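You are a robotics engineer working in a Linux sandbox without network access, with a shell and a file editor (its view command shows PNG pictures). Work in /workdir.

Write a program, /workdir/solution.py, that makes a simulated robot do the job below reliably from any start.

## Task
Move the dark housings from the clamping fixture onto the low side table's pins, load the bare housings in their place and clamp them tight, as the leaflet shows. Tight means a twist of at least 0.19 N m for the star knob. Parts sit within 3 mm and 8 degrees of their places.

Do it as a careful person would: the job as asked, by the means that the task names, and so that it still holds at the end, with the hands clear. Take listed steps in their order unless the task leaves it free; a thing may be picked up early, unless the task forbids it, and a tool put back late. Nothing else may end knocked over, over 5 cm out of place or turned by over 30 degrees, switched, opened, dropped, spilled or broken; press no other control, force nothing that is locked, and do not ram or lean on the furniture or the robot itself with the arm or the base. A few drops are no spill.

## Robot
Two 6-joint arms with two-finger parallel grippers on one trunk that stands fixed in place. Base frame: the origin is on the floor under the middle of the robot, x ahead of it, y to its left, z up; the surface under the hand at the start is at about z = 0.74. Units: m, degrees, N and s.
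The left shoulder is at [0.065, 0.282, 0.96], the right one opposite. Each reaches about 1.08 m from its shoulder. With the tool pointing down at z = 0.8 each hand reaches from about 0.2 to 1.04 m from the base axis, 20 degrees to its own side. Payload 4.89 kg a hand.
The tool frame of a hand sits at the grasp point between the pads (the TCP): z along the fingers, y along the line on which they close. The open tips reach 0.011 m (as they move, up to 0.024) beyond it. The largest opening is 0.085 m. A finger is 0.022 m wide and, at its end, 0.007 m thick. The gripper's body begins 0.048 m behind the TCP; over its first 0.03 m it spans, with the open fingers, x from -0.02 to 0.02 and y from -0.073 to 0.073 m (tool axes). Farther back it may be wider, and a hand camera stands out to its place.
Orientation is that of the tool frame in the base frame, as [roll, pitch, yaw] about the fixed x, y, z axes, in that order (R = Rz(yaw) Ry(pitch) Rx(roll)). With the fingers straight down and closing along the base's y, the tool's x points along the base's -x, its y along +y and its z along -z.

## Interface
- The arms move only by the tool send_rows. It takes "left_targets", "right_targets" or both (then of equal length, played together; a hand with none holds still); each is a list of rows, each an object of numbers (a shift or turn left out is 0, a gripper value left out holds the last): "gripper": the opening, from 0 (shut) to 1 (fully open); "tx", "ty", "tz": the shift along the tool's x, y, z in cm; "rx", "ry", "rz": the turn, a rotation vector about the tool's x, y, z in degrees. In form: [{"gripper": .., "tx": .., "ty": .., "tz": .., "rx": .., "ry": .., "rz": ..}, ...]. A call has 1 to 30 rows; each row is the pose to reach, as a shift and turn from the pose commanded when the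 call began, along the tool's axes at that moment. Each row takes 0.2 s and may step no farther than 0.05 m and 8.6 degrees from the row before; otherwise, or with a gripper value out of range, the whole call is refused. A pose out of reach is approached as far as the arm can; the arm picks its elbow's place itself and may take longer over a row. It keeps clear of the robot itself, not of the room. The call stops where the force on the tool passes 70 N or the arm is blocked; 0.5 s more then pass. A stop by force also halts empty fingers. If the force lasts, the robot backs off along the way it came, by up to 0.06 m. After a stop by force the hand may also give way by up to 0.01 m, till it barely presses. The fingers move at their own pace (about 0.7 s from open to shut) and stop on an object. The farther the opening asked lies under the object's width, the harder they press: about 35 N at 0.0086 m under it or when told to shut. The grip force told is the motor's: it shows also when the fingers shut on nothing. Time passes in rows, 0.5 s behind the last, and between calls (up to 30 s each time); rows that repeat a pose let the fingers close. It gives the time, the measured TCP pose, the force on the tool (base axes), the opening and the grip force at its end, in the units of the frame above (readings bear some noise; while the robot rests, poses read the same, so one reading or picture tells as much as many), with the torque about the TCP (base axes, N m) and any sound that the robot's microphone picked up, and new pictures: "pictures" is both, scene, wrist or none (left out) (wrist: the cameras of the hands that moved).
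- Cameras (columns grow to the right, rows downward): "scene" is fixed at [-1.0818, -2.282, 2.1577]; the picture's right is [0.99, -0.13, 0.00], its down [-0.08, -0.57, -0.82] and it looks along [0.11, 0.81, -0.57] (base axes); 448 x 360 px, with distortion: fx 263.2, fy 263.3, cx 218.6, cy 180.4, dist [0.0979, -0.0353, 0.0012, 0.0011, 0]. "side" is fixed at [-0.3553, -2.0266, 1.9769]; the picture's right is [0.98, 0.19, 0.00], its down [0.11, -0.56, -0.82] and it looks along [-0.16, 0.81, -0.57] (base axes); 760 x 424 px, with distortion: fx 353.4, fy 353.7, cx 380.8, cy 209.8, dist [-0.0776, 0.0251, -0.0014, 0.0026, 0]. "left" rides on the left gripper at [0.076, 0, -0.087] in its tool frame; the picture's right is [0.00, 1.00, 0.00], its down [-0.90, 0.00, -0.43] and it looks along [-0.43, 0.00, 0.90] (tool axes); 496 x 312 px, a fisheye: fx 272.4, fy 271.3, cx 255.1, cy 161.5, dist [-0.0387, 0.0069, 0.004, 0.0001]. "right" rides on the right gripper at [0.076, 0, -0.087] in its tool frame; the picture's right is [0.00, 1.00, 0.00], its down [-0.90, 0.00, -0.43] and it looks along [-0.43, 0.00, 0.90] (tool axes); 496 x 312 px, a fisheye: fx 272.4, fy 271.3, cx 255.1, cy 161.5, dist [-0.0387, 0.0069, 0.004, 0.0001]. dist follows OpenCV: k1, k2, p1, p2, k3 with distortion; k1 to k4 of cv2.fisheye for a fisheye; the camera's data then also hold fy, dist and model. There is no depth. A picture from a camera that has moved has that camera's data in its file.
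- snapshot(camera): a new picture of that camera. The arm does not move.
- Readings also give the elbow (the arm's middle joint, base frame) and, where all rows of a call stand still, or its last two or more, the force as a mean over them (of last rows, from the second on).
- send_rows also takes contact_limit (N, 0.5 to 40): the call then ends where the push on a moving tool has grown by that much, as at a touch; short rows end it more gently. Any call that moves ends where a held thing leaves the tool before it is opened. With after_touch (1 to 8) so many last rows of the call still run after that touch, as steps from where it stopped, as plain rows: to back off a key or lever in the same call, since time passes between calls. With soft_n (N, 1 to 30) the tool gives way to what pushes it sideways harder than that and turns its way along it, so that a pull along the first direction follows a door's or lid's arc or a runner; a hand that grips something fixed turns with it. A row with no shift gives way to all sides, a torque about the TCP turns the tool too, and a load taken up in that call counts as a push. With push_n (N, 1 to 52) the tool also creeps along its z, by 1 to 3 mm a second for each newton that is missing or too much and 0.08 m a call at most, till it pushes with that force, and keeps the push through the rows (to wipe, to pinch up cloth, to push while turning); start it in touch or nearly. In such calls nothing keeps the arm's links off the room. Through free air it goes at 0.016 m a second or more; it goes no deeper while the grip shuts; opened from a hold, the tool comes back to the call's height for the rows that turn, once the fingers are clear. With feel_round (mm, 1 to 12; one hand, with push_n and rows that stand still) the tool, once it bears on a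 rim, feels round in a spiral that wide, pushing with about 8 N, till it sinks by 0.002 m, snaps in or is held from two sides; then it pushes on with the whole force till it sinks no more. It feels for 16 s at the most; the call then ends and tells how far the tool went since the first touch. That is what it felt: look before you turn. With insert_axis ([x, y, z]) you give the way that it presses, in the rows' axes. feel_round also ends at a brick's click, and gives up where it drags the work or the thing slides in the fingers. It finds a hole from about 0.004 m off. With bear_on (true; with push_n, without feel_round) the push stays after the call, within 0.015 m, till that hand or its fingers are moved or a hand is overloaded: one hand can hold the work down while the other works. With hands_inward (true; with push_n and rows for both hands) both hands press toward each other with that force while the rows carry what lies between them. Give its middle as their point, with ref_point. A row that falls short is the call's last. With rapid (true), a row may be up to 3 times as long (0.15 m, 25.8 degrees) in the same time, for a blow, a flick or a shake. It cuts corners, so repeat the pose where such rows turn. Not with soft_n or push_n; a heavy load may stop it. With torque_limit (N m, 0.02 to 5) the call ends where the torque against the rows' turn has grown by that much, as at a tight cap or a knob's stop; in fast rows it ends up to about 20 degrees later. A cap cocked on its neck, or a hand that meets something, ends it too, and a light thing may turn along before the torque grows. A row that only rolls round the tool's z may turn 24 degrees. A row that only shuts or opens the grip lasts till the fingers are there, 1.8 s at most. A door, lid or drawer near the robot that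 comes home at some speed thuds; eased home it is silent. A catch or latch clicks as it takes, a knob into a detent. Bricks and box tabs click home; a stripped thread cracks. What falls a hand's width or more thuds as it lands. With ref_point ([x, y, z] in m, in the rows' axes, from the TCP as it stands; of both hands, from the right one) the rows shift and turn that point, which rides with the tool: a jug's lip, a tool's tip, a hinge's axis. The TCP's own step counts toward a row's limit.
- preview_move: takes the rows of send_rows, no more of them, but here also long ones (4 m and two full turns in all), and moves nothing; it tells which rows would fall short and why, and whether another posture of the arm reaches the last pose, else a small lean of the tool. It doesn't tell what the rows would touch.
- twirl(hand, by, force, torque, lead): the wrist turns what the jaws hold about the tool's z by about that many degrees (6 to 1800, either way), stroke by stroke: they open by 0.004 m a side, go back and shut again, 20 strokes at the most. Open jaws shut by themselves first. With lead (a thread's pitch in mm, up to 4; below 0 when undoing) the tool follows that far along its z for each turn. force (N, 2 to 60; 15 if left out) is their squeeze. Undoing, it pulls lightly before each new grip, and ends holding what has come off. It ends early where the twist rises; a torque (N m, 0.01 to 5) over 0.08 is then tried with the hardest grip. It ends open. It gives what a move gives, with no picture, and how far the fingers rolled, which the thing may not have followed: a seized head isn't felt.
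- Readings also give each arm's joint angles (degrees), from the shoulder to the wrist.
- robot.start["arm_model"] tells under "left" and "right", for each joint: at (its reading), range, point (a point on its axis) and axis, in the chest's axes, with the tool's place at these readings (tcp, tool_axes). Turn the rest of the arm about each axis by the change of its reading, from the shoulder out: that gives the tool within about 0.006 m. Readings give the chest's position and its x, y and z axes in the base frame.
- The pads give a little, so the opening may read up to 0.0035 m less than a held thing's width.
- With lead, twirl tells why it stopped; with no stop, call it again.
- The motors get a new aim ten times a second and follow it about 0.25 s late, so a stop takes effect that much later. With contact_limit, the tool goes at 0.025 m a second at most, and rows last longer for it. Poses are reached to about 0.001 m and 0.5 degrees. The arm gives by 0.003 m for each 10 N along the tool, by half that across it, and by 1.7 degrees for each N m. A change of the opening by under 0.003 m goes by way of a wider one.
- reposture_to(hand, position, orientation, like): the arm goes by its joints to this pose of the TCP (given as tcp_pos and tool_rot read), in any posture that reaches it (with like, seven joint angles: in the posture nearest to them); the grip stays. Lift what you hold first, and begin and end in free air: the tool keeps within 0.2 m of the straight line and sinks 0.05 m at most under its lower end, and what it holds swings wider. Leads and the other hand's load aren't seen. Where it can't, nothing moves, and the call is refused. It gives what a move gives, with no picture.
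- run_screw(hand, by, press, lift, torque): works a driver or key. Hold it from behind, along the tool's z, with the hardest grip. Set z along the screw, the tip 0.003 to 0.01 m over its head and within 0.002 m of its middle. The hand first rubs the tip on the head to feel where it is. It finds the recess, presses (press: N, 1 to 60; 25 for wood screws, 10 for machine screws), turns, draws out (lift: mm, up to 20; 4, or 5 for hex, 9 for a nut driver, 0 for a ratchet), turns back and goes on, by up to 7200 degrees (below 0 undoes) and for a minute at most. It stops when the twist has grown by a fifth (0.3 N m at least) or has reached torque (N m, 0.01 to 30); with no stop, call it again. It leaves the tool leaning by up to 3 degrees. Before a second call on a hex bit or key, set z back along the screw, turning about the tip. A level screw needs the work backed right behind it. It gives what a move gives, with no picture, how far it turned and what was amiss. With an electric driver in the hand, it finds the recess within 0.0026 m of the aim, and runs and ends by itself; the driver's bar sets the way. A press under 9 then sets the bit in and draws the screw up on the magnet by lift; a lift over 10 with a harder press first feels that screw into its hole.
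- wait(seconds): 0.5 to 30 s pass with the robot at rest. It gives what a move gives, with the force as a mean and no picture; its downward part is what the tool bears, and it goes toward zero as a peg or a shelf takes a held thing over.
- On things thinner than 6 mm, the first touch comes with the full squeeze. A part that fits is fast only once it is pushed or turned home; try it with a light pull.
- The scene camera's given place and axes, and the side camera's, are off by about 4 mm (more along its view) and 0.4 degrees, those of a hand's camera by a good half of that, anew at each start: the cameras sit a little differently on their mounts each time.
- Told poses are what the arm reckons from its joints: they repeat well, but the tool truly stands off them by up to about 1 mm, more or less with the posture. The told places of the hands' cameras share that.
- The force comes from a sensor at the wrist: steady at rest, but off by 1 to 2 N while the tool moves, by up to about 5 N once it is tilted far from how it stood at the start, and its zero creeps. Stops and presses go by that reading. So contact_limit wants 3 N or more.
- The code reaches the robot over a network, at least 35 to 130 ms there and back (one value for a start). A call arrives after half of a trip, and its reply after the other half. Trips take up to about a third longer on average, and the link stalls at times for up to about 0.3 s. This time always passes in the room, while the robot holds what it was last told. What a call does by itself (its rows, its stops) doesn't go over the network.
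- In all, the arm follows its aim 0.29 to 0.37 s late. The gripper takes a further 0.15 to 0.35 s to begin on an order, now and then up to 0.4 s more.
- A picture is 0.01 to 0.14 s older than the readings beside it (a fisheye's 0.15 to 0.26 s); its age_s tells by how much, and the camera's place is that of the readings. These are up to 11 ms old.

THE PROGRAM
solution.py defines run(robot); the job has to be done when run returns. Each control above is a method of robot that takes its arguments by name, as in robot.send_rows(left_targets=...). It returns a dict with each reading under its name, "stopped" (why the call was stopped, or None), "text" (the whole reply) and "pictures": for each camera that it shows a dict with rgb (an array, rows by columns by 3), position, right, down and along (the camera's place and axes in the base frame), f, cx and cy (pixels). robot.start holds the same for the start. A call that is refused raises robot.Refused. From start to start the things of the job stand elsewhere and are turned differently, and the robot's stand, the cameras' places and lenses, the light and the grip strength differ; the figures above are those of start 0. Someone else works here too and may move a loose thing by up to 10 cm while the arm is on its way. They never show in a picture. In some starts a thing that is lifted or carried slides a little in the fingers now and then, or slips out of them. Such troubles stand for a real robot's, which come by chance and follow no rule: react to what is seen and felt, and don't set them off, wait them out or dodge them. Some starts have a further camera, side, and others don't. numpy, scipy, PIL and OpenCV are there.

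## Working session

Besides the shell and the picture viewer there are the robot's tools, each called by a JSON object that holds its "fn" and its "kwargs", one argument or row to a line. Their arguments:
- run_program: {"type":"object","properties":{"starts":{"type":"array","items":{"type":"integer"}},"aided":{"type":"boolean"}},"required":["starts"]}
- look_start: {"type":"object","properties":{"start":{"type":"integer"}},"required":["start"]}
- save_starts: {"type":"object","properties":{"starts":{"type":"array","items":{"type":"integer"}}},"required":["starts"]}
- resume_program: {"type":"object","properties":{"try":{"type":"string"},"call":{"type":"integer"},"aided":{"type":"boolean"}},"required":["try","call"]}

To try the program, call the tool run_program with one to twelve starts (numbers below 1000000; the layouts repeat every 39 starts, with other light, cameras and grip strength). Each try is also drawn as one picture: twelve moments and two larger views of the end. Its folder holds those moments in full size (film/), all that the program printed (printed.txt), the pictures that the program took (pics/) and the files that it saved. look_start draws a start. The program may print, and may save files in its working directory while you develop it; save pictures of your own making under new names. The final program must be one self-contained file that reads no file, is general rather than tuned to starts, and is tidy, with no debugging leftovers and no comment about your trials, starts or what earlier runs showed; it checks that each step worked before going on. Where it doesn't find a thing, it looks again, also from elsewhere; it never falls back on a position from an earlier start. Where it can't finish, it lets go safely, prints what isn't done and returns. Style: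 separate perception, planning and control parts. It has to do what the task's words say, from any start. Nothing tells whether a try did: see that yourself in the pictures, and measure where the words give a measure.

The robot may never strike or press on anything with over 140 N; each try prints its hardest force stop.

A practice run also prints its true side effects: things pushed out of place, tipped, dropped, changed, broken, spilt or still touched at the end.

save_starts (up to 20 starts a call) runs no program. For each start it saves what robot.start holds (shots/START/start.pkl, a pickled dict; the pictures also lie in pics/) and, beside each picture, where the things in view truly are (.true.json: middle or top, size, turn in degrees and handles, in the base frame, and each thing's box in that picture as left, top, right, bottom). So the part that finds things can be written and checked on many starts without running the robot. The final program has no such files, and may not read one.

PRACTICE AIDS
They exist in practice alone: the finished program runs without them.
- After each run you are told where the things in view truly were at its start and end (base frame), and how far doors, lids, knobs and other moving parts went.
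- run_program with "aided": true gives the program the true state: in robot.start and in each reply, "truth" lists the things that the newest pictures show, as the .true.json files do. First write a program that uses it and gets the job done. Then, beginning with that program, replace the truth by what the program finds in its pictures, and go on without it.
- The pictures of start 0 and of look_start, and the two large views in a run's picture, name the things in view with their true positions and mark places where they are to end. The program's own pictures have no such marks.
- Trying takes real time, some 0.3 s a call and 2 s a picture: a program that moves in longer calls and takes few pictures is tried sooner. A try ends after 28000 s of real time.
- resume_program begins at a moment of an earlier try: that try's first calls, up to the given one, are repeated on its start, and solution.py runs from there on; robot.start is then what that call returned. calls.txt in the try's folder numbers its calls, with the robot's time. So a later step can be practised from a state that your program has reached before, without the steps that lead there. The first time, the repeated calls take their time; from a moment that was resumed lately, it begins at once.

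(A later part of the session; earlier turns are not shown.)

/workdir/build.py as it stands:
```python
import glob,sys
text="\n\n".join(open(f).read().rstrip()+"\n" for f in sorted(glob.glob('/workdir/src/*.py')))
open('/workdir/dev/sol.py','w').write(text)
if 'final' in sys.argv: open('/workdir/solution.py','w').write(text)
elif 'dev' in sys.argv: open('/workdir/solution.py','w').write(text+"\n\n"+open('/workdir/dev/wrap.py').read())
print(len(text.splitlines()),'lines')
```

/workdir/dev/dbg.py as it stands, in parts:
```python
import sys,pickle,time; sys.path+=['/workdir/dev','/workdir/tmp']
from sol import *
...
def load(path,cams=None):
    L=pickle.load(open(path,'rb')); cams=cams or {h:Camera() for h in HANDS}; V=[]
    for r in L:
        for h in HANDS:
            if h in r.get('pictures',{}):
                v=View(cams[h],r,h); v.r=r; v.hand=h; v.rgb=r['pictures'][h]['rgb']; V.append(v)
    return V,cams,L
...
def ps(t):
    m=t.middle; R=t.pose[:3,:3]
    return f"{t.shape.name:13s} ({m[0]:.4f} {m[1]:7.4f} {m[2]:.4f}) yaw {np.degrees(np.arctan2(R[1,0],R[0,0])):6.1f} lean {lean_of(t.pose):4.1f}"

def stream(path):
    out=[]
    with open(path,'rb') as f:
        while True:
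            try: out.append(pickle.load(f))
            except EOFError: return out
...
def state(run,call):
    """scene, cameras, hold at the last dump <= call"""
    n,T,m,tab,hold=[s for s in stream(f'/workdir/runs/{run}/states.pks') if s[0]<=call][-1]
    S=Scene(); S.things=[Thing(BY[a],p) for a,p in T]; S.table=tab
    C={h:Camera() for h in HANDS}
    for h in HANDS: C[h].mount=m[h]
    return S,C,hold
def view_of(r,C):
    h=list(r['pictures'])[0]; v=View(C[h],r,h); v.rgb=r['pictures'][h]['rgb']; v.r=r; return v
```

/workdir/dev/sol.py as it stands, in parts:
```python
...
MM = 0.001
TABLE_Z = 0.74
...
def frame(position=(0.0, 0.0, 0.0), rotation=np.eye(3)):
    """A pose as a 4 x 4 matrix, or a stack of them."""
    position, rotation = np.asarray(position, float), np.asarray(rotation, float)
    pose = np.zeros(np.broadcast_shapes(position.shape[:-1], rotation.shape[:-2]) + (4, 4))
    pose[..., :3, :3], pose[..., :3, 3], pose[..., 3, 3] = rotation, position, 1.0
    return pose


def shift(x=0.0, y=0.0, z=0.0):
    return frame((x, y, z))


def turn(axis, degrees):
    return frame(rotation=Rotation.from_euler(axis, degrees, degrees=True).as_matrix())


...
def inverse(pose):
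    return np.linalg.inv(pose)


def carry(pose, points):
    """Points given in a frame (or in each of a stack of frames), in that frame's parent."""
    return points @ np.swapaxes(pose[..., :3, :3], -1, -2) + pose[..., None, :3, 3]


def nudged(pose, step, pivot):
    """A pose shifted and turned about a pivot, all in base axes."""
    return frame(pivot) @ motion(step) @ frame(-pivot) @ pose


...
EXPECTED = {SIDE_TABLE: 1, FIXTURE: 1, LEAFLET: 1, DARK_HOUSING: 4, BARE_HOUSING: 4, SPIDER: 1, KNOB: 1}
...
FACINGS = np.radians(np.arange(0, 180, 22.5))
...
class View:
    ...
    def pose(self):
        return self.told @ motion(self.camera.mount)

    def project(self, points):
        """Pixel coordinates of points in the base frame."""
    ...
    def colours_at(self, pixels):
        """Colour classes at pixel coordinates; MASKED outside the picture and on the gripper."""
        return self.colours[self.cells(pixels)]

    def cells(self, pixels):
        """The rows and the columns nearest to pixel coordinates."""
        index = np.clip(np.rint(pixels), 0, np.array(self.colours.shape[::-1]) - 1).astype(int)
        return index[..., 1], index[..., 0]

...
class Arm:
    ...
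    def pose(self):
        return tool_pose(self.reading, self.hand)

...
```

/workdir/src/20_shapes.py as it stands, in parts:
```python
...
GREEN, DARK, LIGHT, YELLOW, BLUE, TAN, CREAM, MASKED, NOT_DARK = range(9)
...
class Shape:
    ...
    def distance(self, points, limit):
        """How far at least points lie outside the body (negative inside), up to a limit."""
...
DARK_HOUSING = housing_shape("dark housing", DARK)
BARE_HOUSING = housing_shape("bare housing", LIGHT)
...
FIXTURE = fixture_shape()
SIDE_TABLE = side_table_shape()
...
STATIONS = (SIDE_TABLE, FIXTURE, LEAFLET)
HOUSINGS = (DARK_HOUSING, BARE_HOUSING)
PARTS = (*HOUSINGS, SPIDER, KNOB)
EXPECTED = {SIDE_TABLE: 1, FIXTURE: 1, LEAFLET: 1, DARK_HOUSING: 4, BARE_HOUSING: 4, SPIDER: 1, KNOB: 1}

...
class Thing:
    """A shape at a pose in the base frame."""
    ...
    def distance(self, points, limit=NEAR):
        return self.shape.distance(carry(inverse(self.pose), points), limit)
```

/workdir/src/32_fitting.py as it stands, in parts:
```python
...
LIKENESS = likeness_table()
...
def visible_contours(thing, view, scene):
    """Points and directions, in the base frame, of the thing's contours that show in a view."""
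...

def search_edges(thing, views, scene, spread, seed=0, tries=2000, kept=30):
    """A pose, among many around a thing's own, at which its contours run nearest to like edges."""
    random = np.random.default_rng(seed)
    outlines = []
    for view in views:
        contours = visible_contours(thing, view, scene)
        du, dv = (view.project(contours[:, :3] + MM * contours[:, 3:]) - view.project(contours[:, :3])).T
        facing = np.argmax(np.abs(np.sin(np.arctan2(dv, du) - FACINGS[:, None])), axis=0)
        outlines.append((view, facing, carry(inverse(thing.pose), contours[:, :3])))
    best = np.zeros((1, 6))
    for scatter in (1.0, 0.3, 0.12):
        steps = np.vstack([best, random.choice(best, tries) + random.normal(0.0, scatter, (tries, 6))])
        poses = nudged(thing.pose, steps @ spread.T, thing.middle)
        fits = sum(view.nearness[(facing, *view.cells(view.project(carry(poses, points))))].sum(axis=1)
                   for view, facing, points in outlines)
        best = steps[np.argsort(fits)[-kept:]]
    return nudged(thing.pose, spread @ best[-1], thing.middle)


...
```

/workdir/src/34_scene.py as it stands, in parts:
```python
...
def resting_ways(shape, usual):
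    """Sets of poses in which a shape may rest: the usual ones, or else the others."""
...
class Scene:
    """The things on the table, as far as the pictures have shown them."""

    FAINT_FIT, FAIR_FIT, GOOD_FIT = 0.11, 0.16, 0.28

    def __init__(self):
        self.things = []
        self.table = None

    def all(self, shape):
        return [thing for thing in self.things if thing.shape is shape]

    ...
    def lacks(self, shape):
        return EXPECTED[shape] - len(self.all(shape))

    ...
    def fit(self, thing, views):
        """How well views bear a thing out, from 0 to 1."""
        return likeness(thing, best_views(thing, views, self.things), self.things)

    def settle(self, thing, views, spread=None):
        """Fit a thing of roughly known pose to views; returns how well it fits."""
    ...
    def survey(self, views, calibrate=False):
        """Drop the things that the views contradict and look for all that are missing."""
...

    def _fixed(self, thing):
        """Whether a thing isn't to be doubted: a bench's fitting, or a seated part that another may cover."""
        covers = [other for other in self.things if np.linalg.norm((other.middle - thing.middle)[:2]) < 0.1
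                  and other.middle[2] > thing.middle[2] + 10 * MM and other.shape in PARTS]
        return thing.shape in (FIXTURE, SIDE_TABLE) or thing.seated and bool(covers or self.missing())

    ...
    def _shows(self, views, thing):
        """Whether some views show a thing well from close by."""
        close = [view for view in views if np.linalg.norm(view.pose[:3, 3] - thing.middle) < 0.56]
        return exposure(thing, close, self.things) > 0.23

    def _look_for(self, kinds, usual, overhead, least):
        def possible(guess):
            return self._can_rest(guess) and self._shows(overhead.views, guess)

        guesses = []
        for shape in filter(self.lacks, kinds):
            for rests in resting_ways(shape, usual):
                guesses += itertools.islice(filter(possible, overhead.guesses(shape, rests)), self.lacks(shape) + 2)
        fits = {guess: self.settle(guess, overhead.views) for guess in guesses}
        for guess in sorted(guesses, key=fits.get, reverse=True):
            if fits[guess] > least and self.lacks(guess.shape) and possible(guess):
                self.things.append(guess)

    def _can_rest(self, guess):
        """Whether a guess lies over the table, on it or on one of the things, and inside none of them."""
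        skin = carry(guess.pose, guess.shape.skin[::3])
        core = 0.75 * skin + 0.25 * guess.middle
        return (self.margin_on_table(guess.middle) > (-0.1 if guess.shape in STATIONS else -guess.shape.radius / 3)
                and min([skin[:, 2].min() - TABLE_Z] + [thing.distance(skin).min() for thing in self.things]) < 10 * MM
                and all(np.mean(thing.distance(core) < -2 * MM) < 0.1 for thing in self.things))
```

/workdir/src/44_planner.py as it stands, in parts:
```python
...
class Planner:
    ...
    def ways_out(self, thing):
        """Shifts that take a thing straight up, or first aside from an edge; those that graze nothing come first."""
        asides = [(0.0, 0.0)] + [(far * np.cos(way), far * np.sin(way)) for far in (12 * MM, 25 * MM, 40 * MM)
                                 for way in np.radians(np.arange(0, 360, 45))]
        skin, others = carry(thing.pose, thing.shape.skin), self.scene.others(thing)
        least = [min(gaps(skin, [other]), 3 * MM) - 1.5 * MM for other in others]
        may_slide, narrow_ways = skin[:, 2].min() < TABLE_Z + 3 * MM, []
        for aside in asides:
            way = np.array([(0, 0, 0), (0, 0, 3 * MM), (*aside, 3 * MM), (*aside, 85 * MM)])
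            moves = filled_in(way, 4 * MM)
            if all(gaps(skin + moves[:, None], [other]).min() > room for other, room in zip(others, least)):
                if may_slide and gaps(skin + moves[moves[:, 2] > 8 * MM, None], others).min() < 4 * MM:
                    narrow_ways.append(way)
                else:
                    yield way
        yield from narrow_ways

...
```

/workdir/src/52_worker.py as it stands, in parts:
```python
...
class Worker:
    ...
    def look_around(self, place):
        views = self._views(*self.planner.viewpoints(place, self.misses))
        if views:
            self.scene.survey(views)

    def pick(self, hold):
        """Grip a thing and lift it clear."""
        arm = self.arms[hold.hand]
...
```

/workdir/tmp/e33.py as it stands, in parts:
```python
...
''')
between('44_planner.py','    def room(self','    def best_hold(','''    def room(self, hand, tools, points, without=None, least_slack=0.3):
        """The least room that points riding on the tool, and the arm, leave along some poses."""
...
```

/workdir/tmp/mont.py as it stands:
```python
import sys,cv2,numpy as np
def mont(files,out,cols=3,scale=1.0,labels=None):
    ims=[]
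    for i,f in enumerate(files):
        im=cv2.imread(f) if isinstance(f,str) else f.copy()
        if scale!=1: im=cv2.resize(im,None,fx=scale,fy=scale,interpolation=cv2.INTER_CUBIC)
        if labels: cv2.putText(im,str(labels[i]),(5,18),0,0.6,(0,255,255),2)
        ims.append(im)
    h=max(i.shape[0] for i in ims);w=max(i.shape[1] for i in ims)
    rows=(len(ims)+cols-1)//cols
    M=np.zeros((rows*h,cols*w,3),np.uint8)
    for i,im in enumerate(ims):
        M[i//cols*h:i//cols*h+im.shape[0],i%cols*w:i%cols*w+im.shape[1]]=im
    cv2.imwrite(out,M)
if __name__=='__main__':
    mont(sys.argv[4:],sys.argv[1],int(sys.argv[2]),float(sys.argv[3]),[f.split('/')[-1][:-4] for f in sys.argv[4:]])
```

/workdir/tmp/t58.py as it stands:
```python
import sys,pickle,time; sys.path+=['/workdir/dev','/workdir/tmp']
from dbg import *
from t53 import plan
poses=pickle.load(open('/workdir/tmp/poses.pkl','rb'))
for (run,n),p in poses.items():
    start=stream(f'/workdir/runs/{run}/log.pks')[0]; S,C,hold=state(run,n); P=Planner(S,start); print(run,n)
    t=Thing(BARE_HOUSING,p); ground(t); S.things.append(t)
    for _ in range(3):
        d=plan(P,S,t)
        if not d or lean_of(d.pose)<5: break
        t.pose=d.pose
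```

```bash
cd /workdir; cat tmp/ed.py; python3 - <<'EOF'
import sys; sys.path+=['/workdir/tmp']
import re
def sub(f,a,b):
    s=open(f).read(); assert s.count(a)==1,(f,a,s.count(a)); open(f,'w').write(s.replace(a,b))
f='src/32_fitting.py'
sub(f,'''def search_edges(thing, views, scene, spread, seed=0, tries=2000, kept=30):
    """A pose, among many around a thing's own, at which its contours run nearest to like edges."""
    random = np.random.default_rng(seed)
    outlines = []
    for view in views:
        contours = visible_contours(thing, view, scene)
        du, dv = (view.project(contours[:, :3] + MM * contours[:, 3:]) - view.project(contours[:, :3])).T
        facing = np.argmax(np.abs(np.sin(np.arctan2(dv, du) - FACINGS[:, None])), axis=0)
        outlines.append((view, facing, carry(inverse(thing.pose), contours[:, :3])))
    best = np.zeros((1, 6))
    for scatter in (1.0, 0.3, 0.12):
        steps = np.vstack([best, random.choice(best, tries) + random.normal(0.0, scatter, (tries, 6))])
        poses = nudged(thing.pose, steps @ spread.T, thing.middle)
        fits = sum(view.nearness[(facing, *view.cells(view.project(carry(poses, points))))].sum(axis=1)
                   for view, facing, points in outlines)
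        best = steps[np.argsort(fits)[-kept:]]
    return nudged(thing.pose, spread @ best[-1], thing.middle)
''','''def edge_nearness(thing, poses, views, scene, every=1):
    """For each of some poses near a thing's own, how near each visible contour runs to a like edge (0 to 1)."""
    nearness = []
    for view in views:
        contours = visible_contours(thing, view, scene)[::every]
        du, dv = (view.project(contours[:, :3] + MM * contours[:, 3:]) - view.project(contours[:, :3])).T
        facing = np.argmax(np.abs(np.sin(np.arctan2(dv, du) - FACINGS[:, None])), axis=0)
        pixels = view.project(carry(poses @ inverse(thing.pose), contours[:, :3]))
        nearness.append(view.nearness[(facing, *view.cells(pixels))])
    return np.hstack(nearness)


def search_edges(thing, views, scene, spread, seed=0, tries=2000, kept=30):
    """A pose, among many around a thing's own, at which its contours run nearest to like edges."""
    random = np.random.default_rng(seed)
    best = np.zeros((1, 6))
    for scatter in (1.0, 0.3, 0.12):
        steps = np.vstack([best, random.choice(best, tries) + random.normal(0.0, scatter, (tries, 6))])
        fits = edge_nearness(thing, nudged(thing.pose, steps @ spread.T, thing.middle), views, scene).sum(axis=1)
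        best = steps[np.argsort(fits)[-kept:]]
    return nudged(thing.pose, spread @ best[-1], thing.middle)


def search_attitudes(shape, places, views):
    """For each way that a shape may be tipped, the thing at one of some places that edges bear out best.

    The likeliest come first.
    """
    scores = {}
    for lean, way, roll in itertools.product((30, 50, 70, 90, 105), range(0, 360, 15), range(0, 180, 30)):
        attitude = turn("z", way) @ turn("y", lean) @ turn("z", roll) @ shift(*-shape.middle)
        poses = frame(places) @ attitude
        nearness = edge_nearness(Thing(shape, frame(places.mean(axis=0)) @ attitude), poses, views, [], every=2)
        fits = np.sum(nearness ** 0.3, axis=1) / (nearness.shape[1] + 30)
        scores[Thing(shape, poses[fits.argmax()])] = fits.max()
    return sorted(scores, key=scores.get, reverse=True)
''')
f='src/34_scene.py'
sub(f,'''    def _fixed(self, thing):''','''    def find_fallen(self, views):
        """Look by their edges for missing housings that rest in any attitude on or against a station."""
        for shape, station in itertools.product(HOUSINGS, self.all(FIXTURE) + self.all(SIDE_TABLE)):
            if self.lacks(shape) and len(places := self._places_at(station, shape, views)):
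                self._take_up(search_attitudes(shape, places, views)[:40], views, self.SURE_FIT)

    def _places_at(self, station, shape, views):
        """Where the middle of a housing may be at a station, going by the room there and by the colours."""
        across, heights = np.arange(-180, 181, 8) * MM, TABLE_Z + np.arange(27, 140, 11) * MM
        places = np.stack(np.meshgrid(station.pose[0, 3] + across, station.pose[1, 3] + across, heights), axis=-1)
        places = places.reshape(-1, 3)
        seen = np.array([view.colours_at(view.project(places)) for view in views])
        gap = np.min([places[:, 2] - TABLE_Z] + [thing.distance(places, 50 * MM) for thing in self.things], axis=0)
        return places[(np.sum(seen != MASKED, axis=0) > 1) & np.all(LIKENESS[WALL_COLOUR[shape], seen] > 0, axis=0)
                      & (17 * MM < gap) & (gap < 40 * MM)]

    def _fixed(self, thing):''')
sub(f,'''        def possible(guess):
            return self._can_rest(guess) and self._shows(overhead.views, guess)

        guesses = []
        for shape in filter(self.lacks, kinds):
            for rests in resting_ways(shape, usual):
                guesses += itertools.islice(filter(possible, overhead.guesses(shape, rests)), self.lacks(shape) + 2)
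        fits = {guess: self.settle(guess, overhead.views) for guess in guesses}
        for guess in sorted(guesses, key=fits.get, reverse=True):
            if fits[guess] > least and self.lacks(guess.shape) and possible(guess):
                self.things.append(guess)
''','''        guesses = []
        for shape in filter(self.lacks, kinds):
            for rests in resting_ways(shape, usual):
                possible = (guess for guess in overhead.guesses(shape, rests) if self._possible(guess, overhead.views))
                guesses += itertools.islice(possible, self.lacks(shape) + 2)
        self._take_up(guesses, overhead.views, least)

    def _take_up(self, guesses, views, least):
        """Fit some guesses to views, and add the best of them to the scene."""
        fits = {guess: self.settle(guess, views) for guess in guesses}
        for guess in sorted(guesses, key=fits.get, reverse=True):
            if fits[guess] > least and self.lacks(guess.shape) and self._possible(guess, views):
                self.things.append(guess)

    def _possible(self, guess, views):
        return self._can_rest(guess) and self._shows(views, guess)
''')
sub(f,"FAINT_FIT, FAIR_FIT, GOOD_FIT = 0.11, 0.16, 0.28","FAINT_FIT, FAIR_FIT, GOOD_FIT, SURE_FIT = 0.11, 0.16, 0.28, 0.32")
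sub('src/20_shapes.py','''HOUSINGS = (DARK_HOUSING, BARE_HOUSING)
''','''HOUSINGS = (DARK_HOUSING, BARE_HOUSING)
WALL_COLOUR = {DARK_HOUSING: DARK, BARE_HOUSING: LIGHT}
''')
sub('src/52_worker.py','''        if views:
            self.scene.survey(views)
''','''        if views:
            self.scene.survey(views)
        if views and self.misses:
            self.scene.find_fallen(views)
''')
EOF
python3 build.py; cat > tmp/t60.py <<'EOF'
import sys,pickle,time; sys.path+=['/workdir/dev','/workdir/tmp']
from dbg import *
cases=pickle.load(open('/workdir/tmp/cases.pkl','rb'))
pick=[c for c in cases if (c[0][-4:],c[1]) in {('7005',364),('7005',415),('8002',350),('8002',453),('8002',732),('8002',815),('8003',341),('8003',469),('8003',500),('8003',525),('8003',592),('2039',296),('2039',392),('2039',484)}]
o=Scene._take_up
def spy(self,guesses,views,least):
    n=len(self.things); o(self,guesses,views,least)
    print('      best',sorted([round(self.fit(g,views),2) for g in guesses])[-4:])
Scene._take_up=spy
for run,n,R,T in pick[int(sys.argv[1])::2]:
    S,C,hold=state(run,n); V=[view_of(r,C) for r in R]; k=len(S.things); t0=time.time()
    print(run,n,[(np.round(x['centre'],3).tolist(),x['tilt']) for x in T],[len(S._places_at(st,BARE_HOUSING,V)) for st in S.all(FIXTURE)+S.all(SIDE_TABLE)])
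    S.find_fallen(V)
    print('   ->',[ps(t)+f' {S.fit(t,V):.2f}' for t in S.things[k:]],f'{time.time()-t0:.0f}s',flush=True)
EOF
python3 tmp/t60.py 0 > tmp/a.txt 2>&1 & python3 tmp/t60.py 1 > tmp/b.txt 2>&1; wait; cat tmp/a.txt tmp/b.txt | sed 's/np.float64//g'
```

```text
def sub(f,a,b,n=1):
    p='/workdir/src/'+f if '/' not in f else f; s=open(p).read(); assert s.count(a)>=1,(f,a); assert n==0 or s.count(a)==n,(f,a,s.count(a)); open(p,'w').write(s.replace(a,b))
def between(f,a,b,new):
    p='/workdir/src/'+f if '/' not in f else f; s=open(p).read(); i=s.index(a); j=s.index(b,i+1) if b else len(s); open(p,'w').write(s[:i]+new+s[j:])
2015 lines
031_start7005 364 [([0.45, -0.171, 0.768], 91)] [1402, 279]
      best [(0.25), (0.27), (0.3), (0.43)]
   -> ['bare housing  (0.4515 -0.1704 0.7704) yaw -170.1 lean 93.4 0.43'] 41s
031_start8002 350 [([0.577, -0.233, 0.799], 58)] [1519, 630]
      best [(0.28), (0.3), (0.31), (0.35)]
   -> ['bare housing  (0.5760 -0.2303 0.7972) yaw   79.9 lean 59.4 0.35'] 48s
031_start8002 732 [([0.577, -0.233, 0.799], 58)] [1524, 783]
      best [(0.33), (0.34), (0.35), (0.35)]
   -> ['bare housing  (0.5775 -0.2279 0.7990) yaw   80.9 lean 57.0 0.33'] 49s
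031_start8003 341 [([0.624, -0.256, 0.778], 87)] [1637, 487]
      best [(0.3), (0.3), (0.3), (0.31)]
      best [(0.3), (0.31), (0.36), (0.43)]
   -> ['bare housing  (0.6254 -0.2557 0.7787) yaw  -25.7 lean 87.4 0.43'] 71s
031_start8003 500 [([0.593, -0.161, 0.862], 56)] [2014, 557]
      best [(0.33), (0.42), (0.43), (0.45)]
      best [(0.06), (0.07), (0.08), (0.24)]
   -> ['bare housing  (0.5971 -0.1603 0.8611) yaw   26.8 lean 55.5 0.43'] 70s
031_start8003 592 [([0.593, -0.161, 0.862], 56), ([0.624, -0.256, 0.778], 87)] [2322, 896]
      best [(0.43), (0.46), (0.47), (0.47)]
      best [(0.21), (0.23), (0.24), (0.25)]
   -> ['bare housing  (0.5957 -0.1608 0.8608) yaw   28.2 lean 55.4 0.47'] 75s
023_start2039 392 [([0.555, -0.212, 0.789], 102)] [1169, 403]
      best [(0.5), (0.51), (0.51), (0.54)]
   -> ['bare housing  (0.5555 -0.2111 0.7886) yaw   79.5 lean 102.7 0.54'] 29s
031_start7005 415 [([0.45, -0.171, 0.768], 91)] [1436, 262]
      best [(0.31), (0.34), (0.4), (0.4)]
   -> ['bare housing  (0.4509 -0.1716 0.7668) yaw -172.4 lean 90.5 0.40'] 44s
031_start8002 453 [([0.577, -0.233, 0.799], 58)] [1714, 741]
      best [(0.19), (0.21), (0.23), (0.42)]
   -> ['bare housing  (0.5791 -0.2297 0.7950) yaw   79.4 lean 51.3 0.42'] 48s
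031_start8002 815 [([0.577, -0.233, 0.799], 58)] [1609, 1024]
      best [(0.27), (0.29), (0.29), (0.34)]
   -> ['bare housing  (0.5758 -0.2327 0.7981) yaw   49.7 lean 60.2 0.34'] 49s
031_start8003 469 [([0.593, -0.161, 0.862], 56), ([0.624, -0.256, 0.778], 87)] [1509, 600]
      best [(0.27), (0.29), (0.5), (0.5)]
      best [(0.29), (0.31), (0.32), (0.35)]
   -> ['bare housing  (0.5944 -0.1613 0.8621) yaw   27.9 lean 56.2 0.50', 'bare housing  (0.6227 -0.2642 0.7777) yaw -161.4 lean 99.9 0.35'] 70s
031_start8003 525 [([0.593, -0.161, 0.862], 56), ([0.624, -0.256, 0.778], 87)] [1788, 637]
      best [(0.49), (0.5), (0.51), (0.51)]
      best [(0.23), (0.24), (0.25), (0.33)]
   -> ['bare housing  (0.5943 -0.1615 0.8616) yaw   28.6 lean 54.9 0.51', 'bare housing  (0.6198 -0.2620 0.7799) yaw  150.1 lean 89.2 0.33'] 78s
023_start2039 296 [([0.555, -0.212, 0.789], 102)] [1162, 411]
      best [(0.38), (0.45), (0.47), (0.48)]
   -> ['bare housing  (0.5556 -0.2124 0.7887) yaw   80.1 lean 103.1 0.48'] 37s
023_start2039 484 [([0.555, -0.212, 0.789], 102)] [1159, 413]
      best [(0.48), (0.49), (0.49), (0.52)]
   -> ['bare housing  (0.5556 -0.2113 0.7887) yaw   79.8 lean 102.8 0.52'] 26s
```

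```bash
cd /workdir; cat > tmp/t61.py <<'EOF'
import sys,pickle,time,re,glob; sys.path+=['/workdir/dev','/workdir/tmp']
from dbg import *
o=Scene._take_up
def spy(self,guesses,views,least):
    o(self,guesses,views,least); F=sorted([(round(float(self.fit(g,views)),2),bool(self._possible(g,views))) for g in guesses])
    print('      ',guesses[0].shape.name,'best',F[-1],'possible',[f for f,p in F if p][-2:],flush=True)
Scene._take_up=spy
sol.EXPECTED[BARE_HOUSING]=5; sol.EXPECTED[DARK_HOUSING]=5
for run in sys.argv[1:]:
    L=stream(f'/workdir/runs/{run}/log.pks')
    N=[int(m[1]) for m in (re.match(r'\[(\d+) \d+s\] LOOKED.*missing \[\]',l) for l in open(f'/workdir/runs/{run}/dev.txt')) if m][:2]
    for n in N:
        R=[r for r in L[:n+1] if r['pictures']][-3:]; S,C,hold=state(run,n); V=[view_of(r,C) for r in R]; k=len(S.things); t0=time.time()
        print(run,n); S.find_fallen(V); print('   ->',[ps(t) for t in S.things[k:]],f'{time.time()-t0:.0f}s',flush=True)
EOF
timeout 560 python3 tmp/t61.py 031_start7001 031_start7003 > tmp/a.txt 2>&1 & timeout 560 python3 tmp/t61.py 031_start7004 031_start7007 > tmp/b.txt 2>&1; wait; cat tmp/a.txt tmp/b.txt
```

```text
031_start7001 65
       dark housing best (0.04, True) possible [0.04, 0.04]
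       dark housing best (0.05, True) possible [0.02, 0.05]
       bare housing best (0.18, True) possible [0.18, 0.18]
       bare housing best (0.11, False) possible [0.08, 0.08]
   -> [] 104s
031_start7001 151
       dark housing best (0.05, True) possible [0.05, 0.05]
       dark housing best (0.31, False) possible [0.07, 0.11]
       bare housing best (0.23, True) possible [0.21, 0.23]
       bare housing best (0.5, False) possible [0.16, 0.21]
   -> [] 162s
031_start7003 219
       dark housing best (0.08, False) possible [0.05, 0.06]
       dark housing best (0.27, False) possible [0.08, 0.08]
       bare housing best (0.14, True) possible [0.11, 0.14]
       bare housing best (0.33, False) possible [0.09, 0.19]
   -> [] 173s
031_start7003 332
       dark housing best (0.07, True) possible [0.06, 0.07]
       dark housing best (0.5, False) possible [0.06, 0.08]
       bare housing best (0.2, True) possible [0.19, 0.2]
       bare housing best (0.57, False) possible [0.06, 0.07]
   -> [] 99s
031_start7004 212
       dark housing best (0.09, True) possible [0.07, 0.09]
       dark housing best (0.53, False) possible [0.04]
       bare housing best (0.17, True) possible [0.16, 0.17]
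       bare housing best (0.77, False) possible [0.03, 0.03]
   -> [] 97s
031_start7004 279
       dark housing best (0.12, False) possible [0.06, 0.09]
       dark housing best (0.05, False) possible []
       bare housing best (0.4, False) possible [0.18, 0.19]
       bare housing best (0.11, False) possible []
   -> [] 78s
031_start7007 133
       dark housing best (0.06, True) possible [0.05, 0.06]
       dark housing best (0.48, False) possible [0.07, 0.07]
       bare housing best (0.17, True) possible [0.14, 0.17]
       bare housing best (0.51, False) possible [0.07, 0.13]
   -> [] 164s
031_start7007 243
       dark housing best (0.08, True) possible [0.07, 0.08]
       dark housing best (0.26, False) possible [0.04, 0.05]
       bare housing best (0.16, True) possible [0.16, 0.16]
       bare housing best (0.53, False) possible [0.07, 0.08]
   -> [] 102s
```

```bash
cd /workdir; python3 - <<'EOF'
import sys; sys.path+=['/workdir/tmp']
from ed import *
sub('44_planner.py','''        asides = [(0.0, 0.0)] + [(far * np.cos(way), far * np.sin(way)) for far in (12 * MM, 25 * MM, 40 * MM)
                                 for way in np.radians(np.arange(0, 360, 45))]
''','''        asides = [(0, 0, 3)] + [(far * np.cos(way), far * np.sin(way), rise) for rise in (3, 15, 35)
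                                for far in (12, 25, 40) for way in np.radians(np.arange(0, 360, 45))]
''')
sub('44_planner.py','''            way = np.array([(0, 0, 0), (0, 0, 3 * MM), (*aside, 3 * MM), (*aside, 85 * MM)])
''','''            way = np.array([(0, 0, 0), (0, 0, 3), aside, (*aside[:2], 85)]) * MM
''')
EOF
python3 build.py; (python3 tmp/t58.py > tmp/a.txt 2>&1 &  python3 tmp/t53.py 7001 7003 7006 > tmp/b.txt 2>&1; wait); cat tmp/a.txt tmp/b.txt; sed -n 40,278p src/44_planner.py
```

```text
2015 lines
031_start7005 320
   bare housing [ 0.452 -0.17   0.769] lean 93 ways 63 right tilt 45 w 0.057 tool 51 -> (array([ 0.38, -0.06,  0.74]), 'lean 0 tool 45') 11s
031_start8002 308
   bare housing [ 0.576 -0.234  0.799] lean 58 ways 0 NONE 4s
031_start8003 298
   bare housing [ 0.625 -0.257  0.786] lean 91 ways 21 right tilt 75 w 0.050 tool 18 -> (array([ 0.41, -0.24,  0.74]), 'lean 0 tool 75') 14s
031_start8003 426
   bare housing [ 0.596 -0.161  0.862] lean 57 ways 24 right tilt 15 w 0.050 tool 51 -> (array([ 0.41, -0.15,  0.74]), 'lean 0 tool 15') 9s
023_start2039 296
   bare housing [ 0.556 -0.212  0.789] lean 102 ways 17 NONE 9s
7001
   spider [ 0.651 -0.271  0.78 ] lean 152 ways 14 NONE 6s
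   bare housing [ 0.626 -0.201  0.808] lean 0 ways 0 NONE 5s
   dark housing [ 0.643 -0.374  0.851] lean 0 ways 22 right tilt 0 w 0.050 tool 0 -> (array([ 0.83, -0.54,  0.74]), 'lean 0 tool 0') 17s
7003
   spider [ 0.566 -0.421  0.764] lean 0 ways 0 NONE 3s
   bare housing [ 0.525 -0.353  0.809] lean 0 ways 11 right tilt 0 w 0.050 tool 0 -> (array([ 0.38, -0.12,  0.74]), 'lean 0 tool 0') 18s
   bare housing [ 0.625 -0.353  0.81 ] lean 0 ways 10 right tilt 0 w 0.050 tool 0 -> (array([ 0.62, -0.06,  0.74]), 'lean 0 tool 0') 15s
7006
   spider [ 0.704 -0.155  0.825] lean 97 ways 6 NONE 4s
   bare housing [ 0.725 -0.204  0.808] lean 0 ways 1 right tilt 30 w 0.050 tool 30 -> (array([ 0.44, -0.09,  0.74]), 'lean 0 tool 30') 13s
   bare housing [ 0.726 -0.097  0.809] lean 1 ways 0 NONE 5s
def filled_in(corners, spacing):
    """Points all along the lines between some corners."""
    return np.vstack([np.linspace(start, end, 2 + int(np.linalg.norm(end - start) / spacing))
                      for start, end in zip(corners, corners[1:])])


def parked_arm(hand, kinematics):
    """The room that a parked hand and the root of its arm take up."""
    shape = Shape("parked arm", spacing=100)
    shape.prism(disc(0, 0, 110), -350, 30, "", PARKED[hand])
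    shape.prism(disc(*kinematics.points[0, :2] / MM, 215), 800, 1450, "")
    return Thing(shape, np.eye(4))


class Planner:
    """Chooses hands, grips, places and paths that leave room to everything in the scene."""

    def __init__(self, scene, start):
        self.scene = scene
        self.arms = {hand: Kinematics(start, hand) for hand in HANDS}
        self.parked = {hand: parked_arm(hand, self.arms[hand]) for hand in HANDS}
        self.failures = []      # tool poses at which something went wrong

    @property
    def floor(self):
        """The height over which a hand may travel, above any loose part and any unseen station."""
        return TABLE_Z + (0.125 if all(self.scene.all(shape) for shape in STATIONS) else 0.29)

    def room(self, hand, tools, points, without=None, least_slack=0.3):
        """The least room that points riding on the tool, and the arm, leave along some poses."""
        joints, slack = self.arms[hand].solve(tools)
        if slack.min() < least_slack or np.abs(np.diff(joints, axis=0)).max(initial=0.0) > 1.0:
            return -np.inf
        return self._rooms(hand, tools, joints, points, without).min()

    def best_hold(self, things, seats, patience=60):
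        """The hold that most cheaply brings one of some things to a seat, or else out into the open."""
        best, limit = None, np.inf
        for thing in things:
            drops = seats + ([] if self.in_the_open(thing) else self.spots(thing))
            ways, dead_ends = list(self.ways_out(thing)), 0
            for bound, hold in self.holds(thing) if ways else []:
                if bound + (0.0 if hold.grip.steady else RELAY_COST) >= limit or dead_ends > patience:
                    continue
                cost = bound + self.cramp(hold, hold.tool, hold.grip.spare)
                drop = cost < limit and self.best_drop(hold, drops, limit - cost, tries=30)
                if drop and self.way_out(hold, ways) is not None:
                    best, limit = hold, cost + drop.cost
                dead_ends += cost < limit == np.inf
        return best

    def first_hold(self, things):
        """A hold on the first of some things that can be brought out into the open."""
        return next(filter(None, (self.best_hold([thing], []) for thing in things)), None)

    def best_grip(self, thing):
        """The cheapest steady hold on a thing that stays where it is."""
        costs = [(bound + self.cramp(hold, hold.tool, hold.grip.spare), hold)
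                 for bound, hold in self.holds(thing) if hold.grip.steady]
        cost, hold = min(costs, key=lambda entry: entry[0], default=(np.inf, None))
        return hold if cost < np.inf else None

    def holds(self, thing):
        """The holds on a thing that are in reach, each after a lower bound of its cost, in that order."""
        grips = grips_of(thing.shape)
        tools = thing.pose @ np.array([grip.pose for grip in grips])
        lever = np.linalg.norm((tools[:, :3, 3] - thing.middle)[:, :2], axis=1)
        bounds = [grip.cost for grip in grips] + tool_lean(tools) / 45 + lever / (20 * MM) + self._blame(tools)
        found = [(bounds[index] + 0.5 * (hand == "left"), Hold(hand, thing, grips[index])) for hand in HANDS
                 for index in np.flatnonzero((self.arms[hand].solve(tools)[1] > 1) & (tool_lean(tools) < 52))]
        return sorted(found, key=lambda entry: entry[0])

    def cramp(self, hold, tool, spare, least_slack=1.0):
        """The cost of the lack of room for a hold at a tool pose and for the open hand's way there."""
        shut, opened = hold.grip.points(), hold.grip.points(spare)
        if min(lowest(tool, shut), lowest(tool, opened)) < TABLE_Z + 1.2 * MM:
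            return np.inf
        room = self.room(hold.hand, tool[None], shut, hold.thing, least_slack)
        if room > LEAST_ROOM:
            room = min(room, self.room(hold.hand, tool @ APPROACH, opened, hold.thing, least_slack))
        return max(AMPLE_ROOM - room, 0.0) / (3 * MM) if room > LEAST_ROOM else np.inf

    def ways_out(self, thing):
        """Shifts that take a thing straight up, or first aside from an edge; those that graze nothing come first."""
        asides = [(0, 0, 3)] + [(far * np.cos(way), far * np.sin(way), rise) for rise in (3, 15, 35)
                                for far in (12, 25, 40) for way in np.radians(np.arange(0, 360, 45))]
        skin, others = carry(thing.pose, thing.shape.skin), self.scene.others(thing)
        least = [min(gaps(skin, [other]), 3 * MM) - 1.5 * MM for other in others]
        may_slide, narrow_ways = skin[:, 2].min() < TABLE_Z + 3 * MM, []
        for aside in asides:
            way = np.array([(0, 0, 0), (0, 0, 3), aside, (*aside[:2], 85)]) * MM
            moves = filled_in(way, 4 * MM)
            if all(gaps(skin + moves[:, None], [other]).min() > room for other, room in zip(others, least)):
                if may_slide and gaps(skin + moves[moves[:, 2] > 8 * MM, None], others).min() < 4 * MM:
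                    narrow_ways.append(way)
                else:
                    yield way
        yield from narrow_ways

    def way_out(self, hold, ways):
        """Tool poses that lift a gripped thing clear, along the first of some ways that has room for the hand."""
        for way in ways:
            if self.room(hold.hand, frame(filled_in(way, 12 * MM)) @ hold.tool, hold.grip.points(), hold.thing) > MM:
                return frame([*way[:-1], (*way[-1, :2], LIFT[hold.thing.shape])]) @ hold.tool
        return None

    def best_drop(self, hold, drops, limit=np.inf, tries=200):
        """The cheapest of some drops for a held thing, if one of the most promising costs less than a limit."""
        drops = [drop for drop in drops if drop.cost < limit and (hold.grip.steady or not drop.station)]
        if not drops:
            return None
        tools = np.array([drop.pose for drop in drops]) @ hold.grip.pose
        lean, seat = tool_lean(tools), np.array([bool(drop.station) for drop in drops])
        joints, slack = self.arms[hold.hand].solve(tools)
        swing = np.abs(joints - self.arms[hold.hand].solve(hold.tool[None])[0]).max(axis=1)
        bounds = [drop.cost for drop in drops] + lean / np.where(seat, 20, 45) + swing / 10 + self._blame(tools)
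        over_table = np.minimum(lowest(tools, hold.grip.points()) - TABLE_Z + MM,
                                link_gaps(self.arms[hold.hand], joints, []))
        bounds[(slack < 1) | (over_table < LEAST_ROOM) | (lean > np.where(seat, 34, 95))] = np.inf
        best = None
        for index in np.argsort(bounds)[:tries]:
            if bounds[index] >= limit:
                break
            cost = bounds[index] + self.cramp(hold, tools[index], NARROW)
            if cost < limit and self._lands(hold, drops[index]) and self._leads_on(hold.thing, drops[index]):
                best, limit = replace(drops[index], cost=cost), cost
        return best

    def spots(self, thing, over=0.0):
        """Drops on, or a little over, free spots of the table near a thing: upright, or else halfway to that."""
        places = np.array(list(itertools.product(np.arange(0.38, 0.87, 0.03), np.arange(-0.78, 0.28, 0.03))))
        places = places[self._openness(places, thing) > 8 * MM]
        if not len(places):
            return []
        costs = RELAY_COST + 3.0 * np.linalg.norm(places - thing.middle[:2], axis=1)
        costs += np.maximum(40 * MM - self._openness(places, thing), 0.0) / (12 * MM)
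        drops = []
        for rest in [np.eye(4)] + (halfway_rests(thing) if lean_of(thing.pose) > 5 else []):
            rest, extra = rest @ shift(*-thing.shape.middle), RELAY_COST * lean_of(rest) / 90
            rest = shift(z=TABLE_Z + over - lowest(rest, thing.shape.skin)) @ rest
            turned = [turn("z", yaw) @ rest for yaw in range(0, 360, 30)]
            drops += [Drop(shift(*places[index]) @ pose, costs[index] + extra)
                      for index in np.argsort(costs)[:75:3] for pose in turned]
        return drops

    def in_the_open(self, thing):
        return lean_of(thing.pose) < 5 and self._openness(thing.middle[None, :2], thing)[0] > 0

    def viewpoints(self, place, attempt, count=3):
        """A hand, and tool poses from which it sees a place from different sides; each attempt gets others."""
        aimed = shift(z=-0.28) @ shift(x=0.1)
        tools = np.array([shift(*place, TABLE_Z + 0.05) @ turn("z", yaw) @ turn("y", lean) @ DOWN @ aimed
                          for yaw in np.arange(0, 360, 45) + 70 * attempt for lean in (0, 15)])
        points = gripper_points(FULL_OPENING)
        free = {hand: [tool for tool in tools if self.room(hand, tool[None], points, least_slack=1.0) > AMPLE_ROOM
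                       and lowest(tool, points) > self.floor] for hand in HANDS}
        hand = max(HANDS, key=lambda side: len(free[side]))
        chosen = free[hand][:1]
        while len(chosen) < min(count, len(free[hand])):
            chosen.append(max(free[hand], key=lambda tool: apart(np.array(chosen), tool)[0].min()))
        return hand, chosen

    def route(self, hand, start, goal, points, carrying=False):
        """Legs of tool poses that lead up from a start, over everything, and down to a goal.

        The last loose part goes low over the free table for as long as it can, where a slip does no harm.
        """
        arm, floor, approach = self.arms[hand], self.floor, start[None]
        if carrying and sum(thing.seated for thing in self.scene.things) == sum(map(EXPECTED.get, PARTS)) - 1:
            floor, approach = min(floor, lowest(goal, points) - 11 * MM), self._level_way(hand, start, goal, points)
        start = approach[-1]
        wanted = min(AMPLE_ROOM, *(self.room(hand, end[None], points) - 2 * MM for end in (start, goal)))

        def raised(pose, rise, pull):
            inward = unit((arm.points[0] - pose[:3, 3]) * (1, 1, 0)) * pull
            return frame(inward + UP * max(floor + rise - lowest(pose, points), 0.0)) @ pose

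        for rise, pull in itertools.product((0.01, 0.05, 0.1, 0.13, 0.17, 0.22), (0.0, 0.05, 0.12, -0.05)):
            ends = np.array([raised(start, rise, pull), raised(goal, rise, pull)])
            first, last = arm.solve(ends)[0]
            over = arm.forward(np.linspace(first, last, 3 + int(np.abs(last - first).max() / 0.04)))[0]
            legs = [line(start, ends[0], 12), over, line(ends[1], goal, 12)]
            if (lowest(over, points).min() > floor
                    and all(self.room(hand, leg, points) >= wanted > -np.inf for leg in legs)):
                return [approach, *legs]
        return None

    def _level_way(self, hand, start, goal, points):
        """Tool poses at the height of a start that lead around the stations toward a goal."""
        offsets = np.array(list(itertools.product(np.arange(-24, 25) * 25 * MM, repeat=2)))
        inside = [self.scene.margin_on_table(place) > 70 * MM for place in start[:2, 3] + offsets]
        tools = frame(at_height(offsets[inside], 0)) @ start
        joints, slack = self.arms[hand].solve(tools)
        tools, joints = tools[slack > 1], joints[slack > 1]
        tools = np.array([start, *tools[self._rooms(hand, tools, joints, points) > 1.5 * AMPLE_ROOM]])
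        lengths = distance_matrix(tools[:, :2, 3], tools[:, :2, 3]) + 1e-6
        costs, previous = dijkstra(lengths * (lengths < 40 * MM), indices=0, return_predecessors=True)
        way = [np.argmin(costs + 5.0 * np.linalg.norm(tools[:, :2, 3] - goal[:2, 3], axis=1))]
        while way[0]:
            way.insert(0, previous[way[0]])
        return tools[way] if self.room(hand, tools[way], points) > LEAST_ROOM else start[None]

    def _rooms(self, hand, tools, joints, points, without=None):
        """The room that points riding on the tool, and the arm, leave at each of some poses."""
        things = self.scene.others(without) + [self.parked[other] for other in HANDS if other != hand]
        return np.minimum(gaps(carry(tools, points), things), link_gaps(self.arms[hand], joints, things))

    def _lands(self, hold, drop):
        """Whether the shut hand and its thing come straight down to a drop without touching another part."""
        beside = [thing for thing in self.scene.others(hold.thing) if thing is not drop.station
                  and carry(thing.pose, thing.shape.skin)[:, 2].max() > drop.pose[2, 3] + 12 * MM]
        return (gaps(carry(LIFTS @ drop.pose, hold.thing.shape.skin), beside).min() > LEAST_ROOM
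                and self.room(hold.hand, LIFTS @ drop.pose @ hold.grip.pose, hold.grip.points(), hold.thing,
                              least_slack=1.0) > LEAST_ROOM)

    def _leads_on(self, thing, drop):
        """Whether a thing is upright at a drop, or lies there so that it can easily be stood up."""
        return lean_of(drop.pose) < 60 or any(
            self.cramp(replace(hold, thing=thing), hold.tool, hold.grip.spare) < 1.0
            for _, hold in self.holds(Thing(thing.shape, drop.pose))
            if tool_lean(hold.grip.pose) < max(lean_of(drop.pose) - 40, 50))

    def _blame(self, tools):
        """An extra cost for tool poses like those at which something went wrong."""
        costs = np.zeros(len(tools))
        for failure in self.failures:
            distance, angle = apart(failure, tools)
            costs += 1.5 * ((distance < 25 * MM) & (angle < 20))
        return costs

    def _openness(self, places, thing):
        """How much more than the least room places on the table leave a thing, within the right arm's reach."""
        reach = np.linalg.norm(places - self.arms["right"].points[0, :2], axis=1)
        outlines = [cv2.convexHull(carry(other.pose, other.shape.skin)[:, :2].astype(np.float32))
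                    for other in self.scene.others(thing)]
        rooms = [min([self.scene.margin_on_table(place)] + [-depth_in(outline, place) for outline in outlines])
                 for place in places]
        return np.min([np.subtract(rooms, max(thing.shape.radius + 13 * MM, 75 * MM)), reach - 0.35, 0.83 - reach],
                      axis=0)
```

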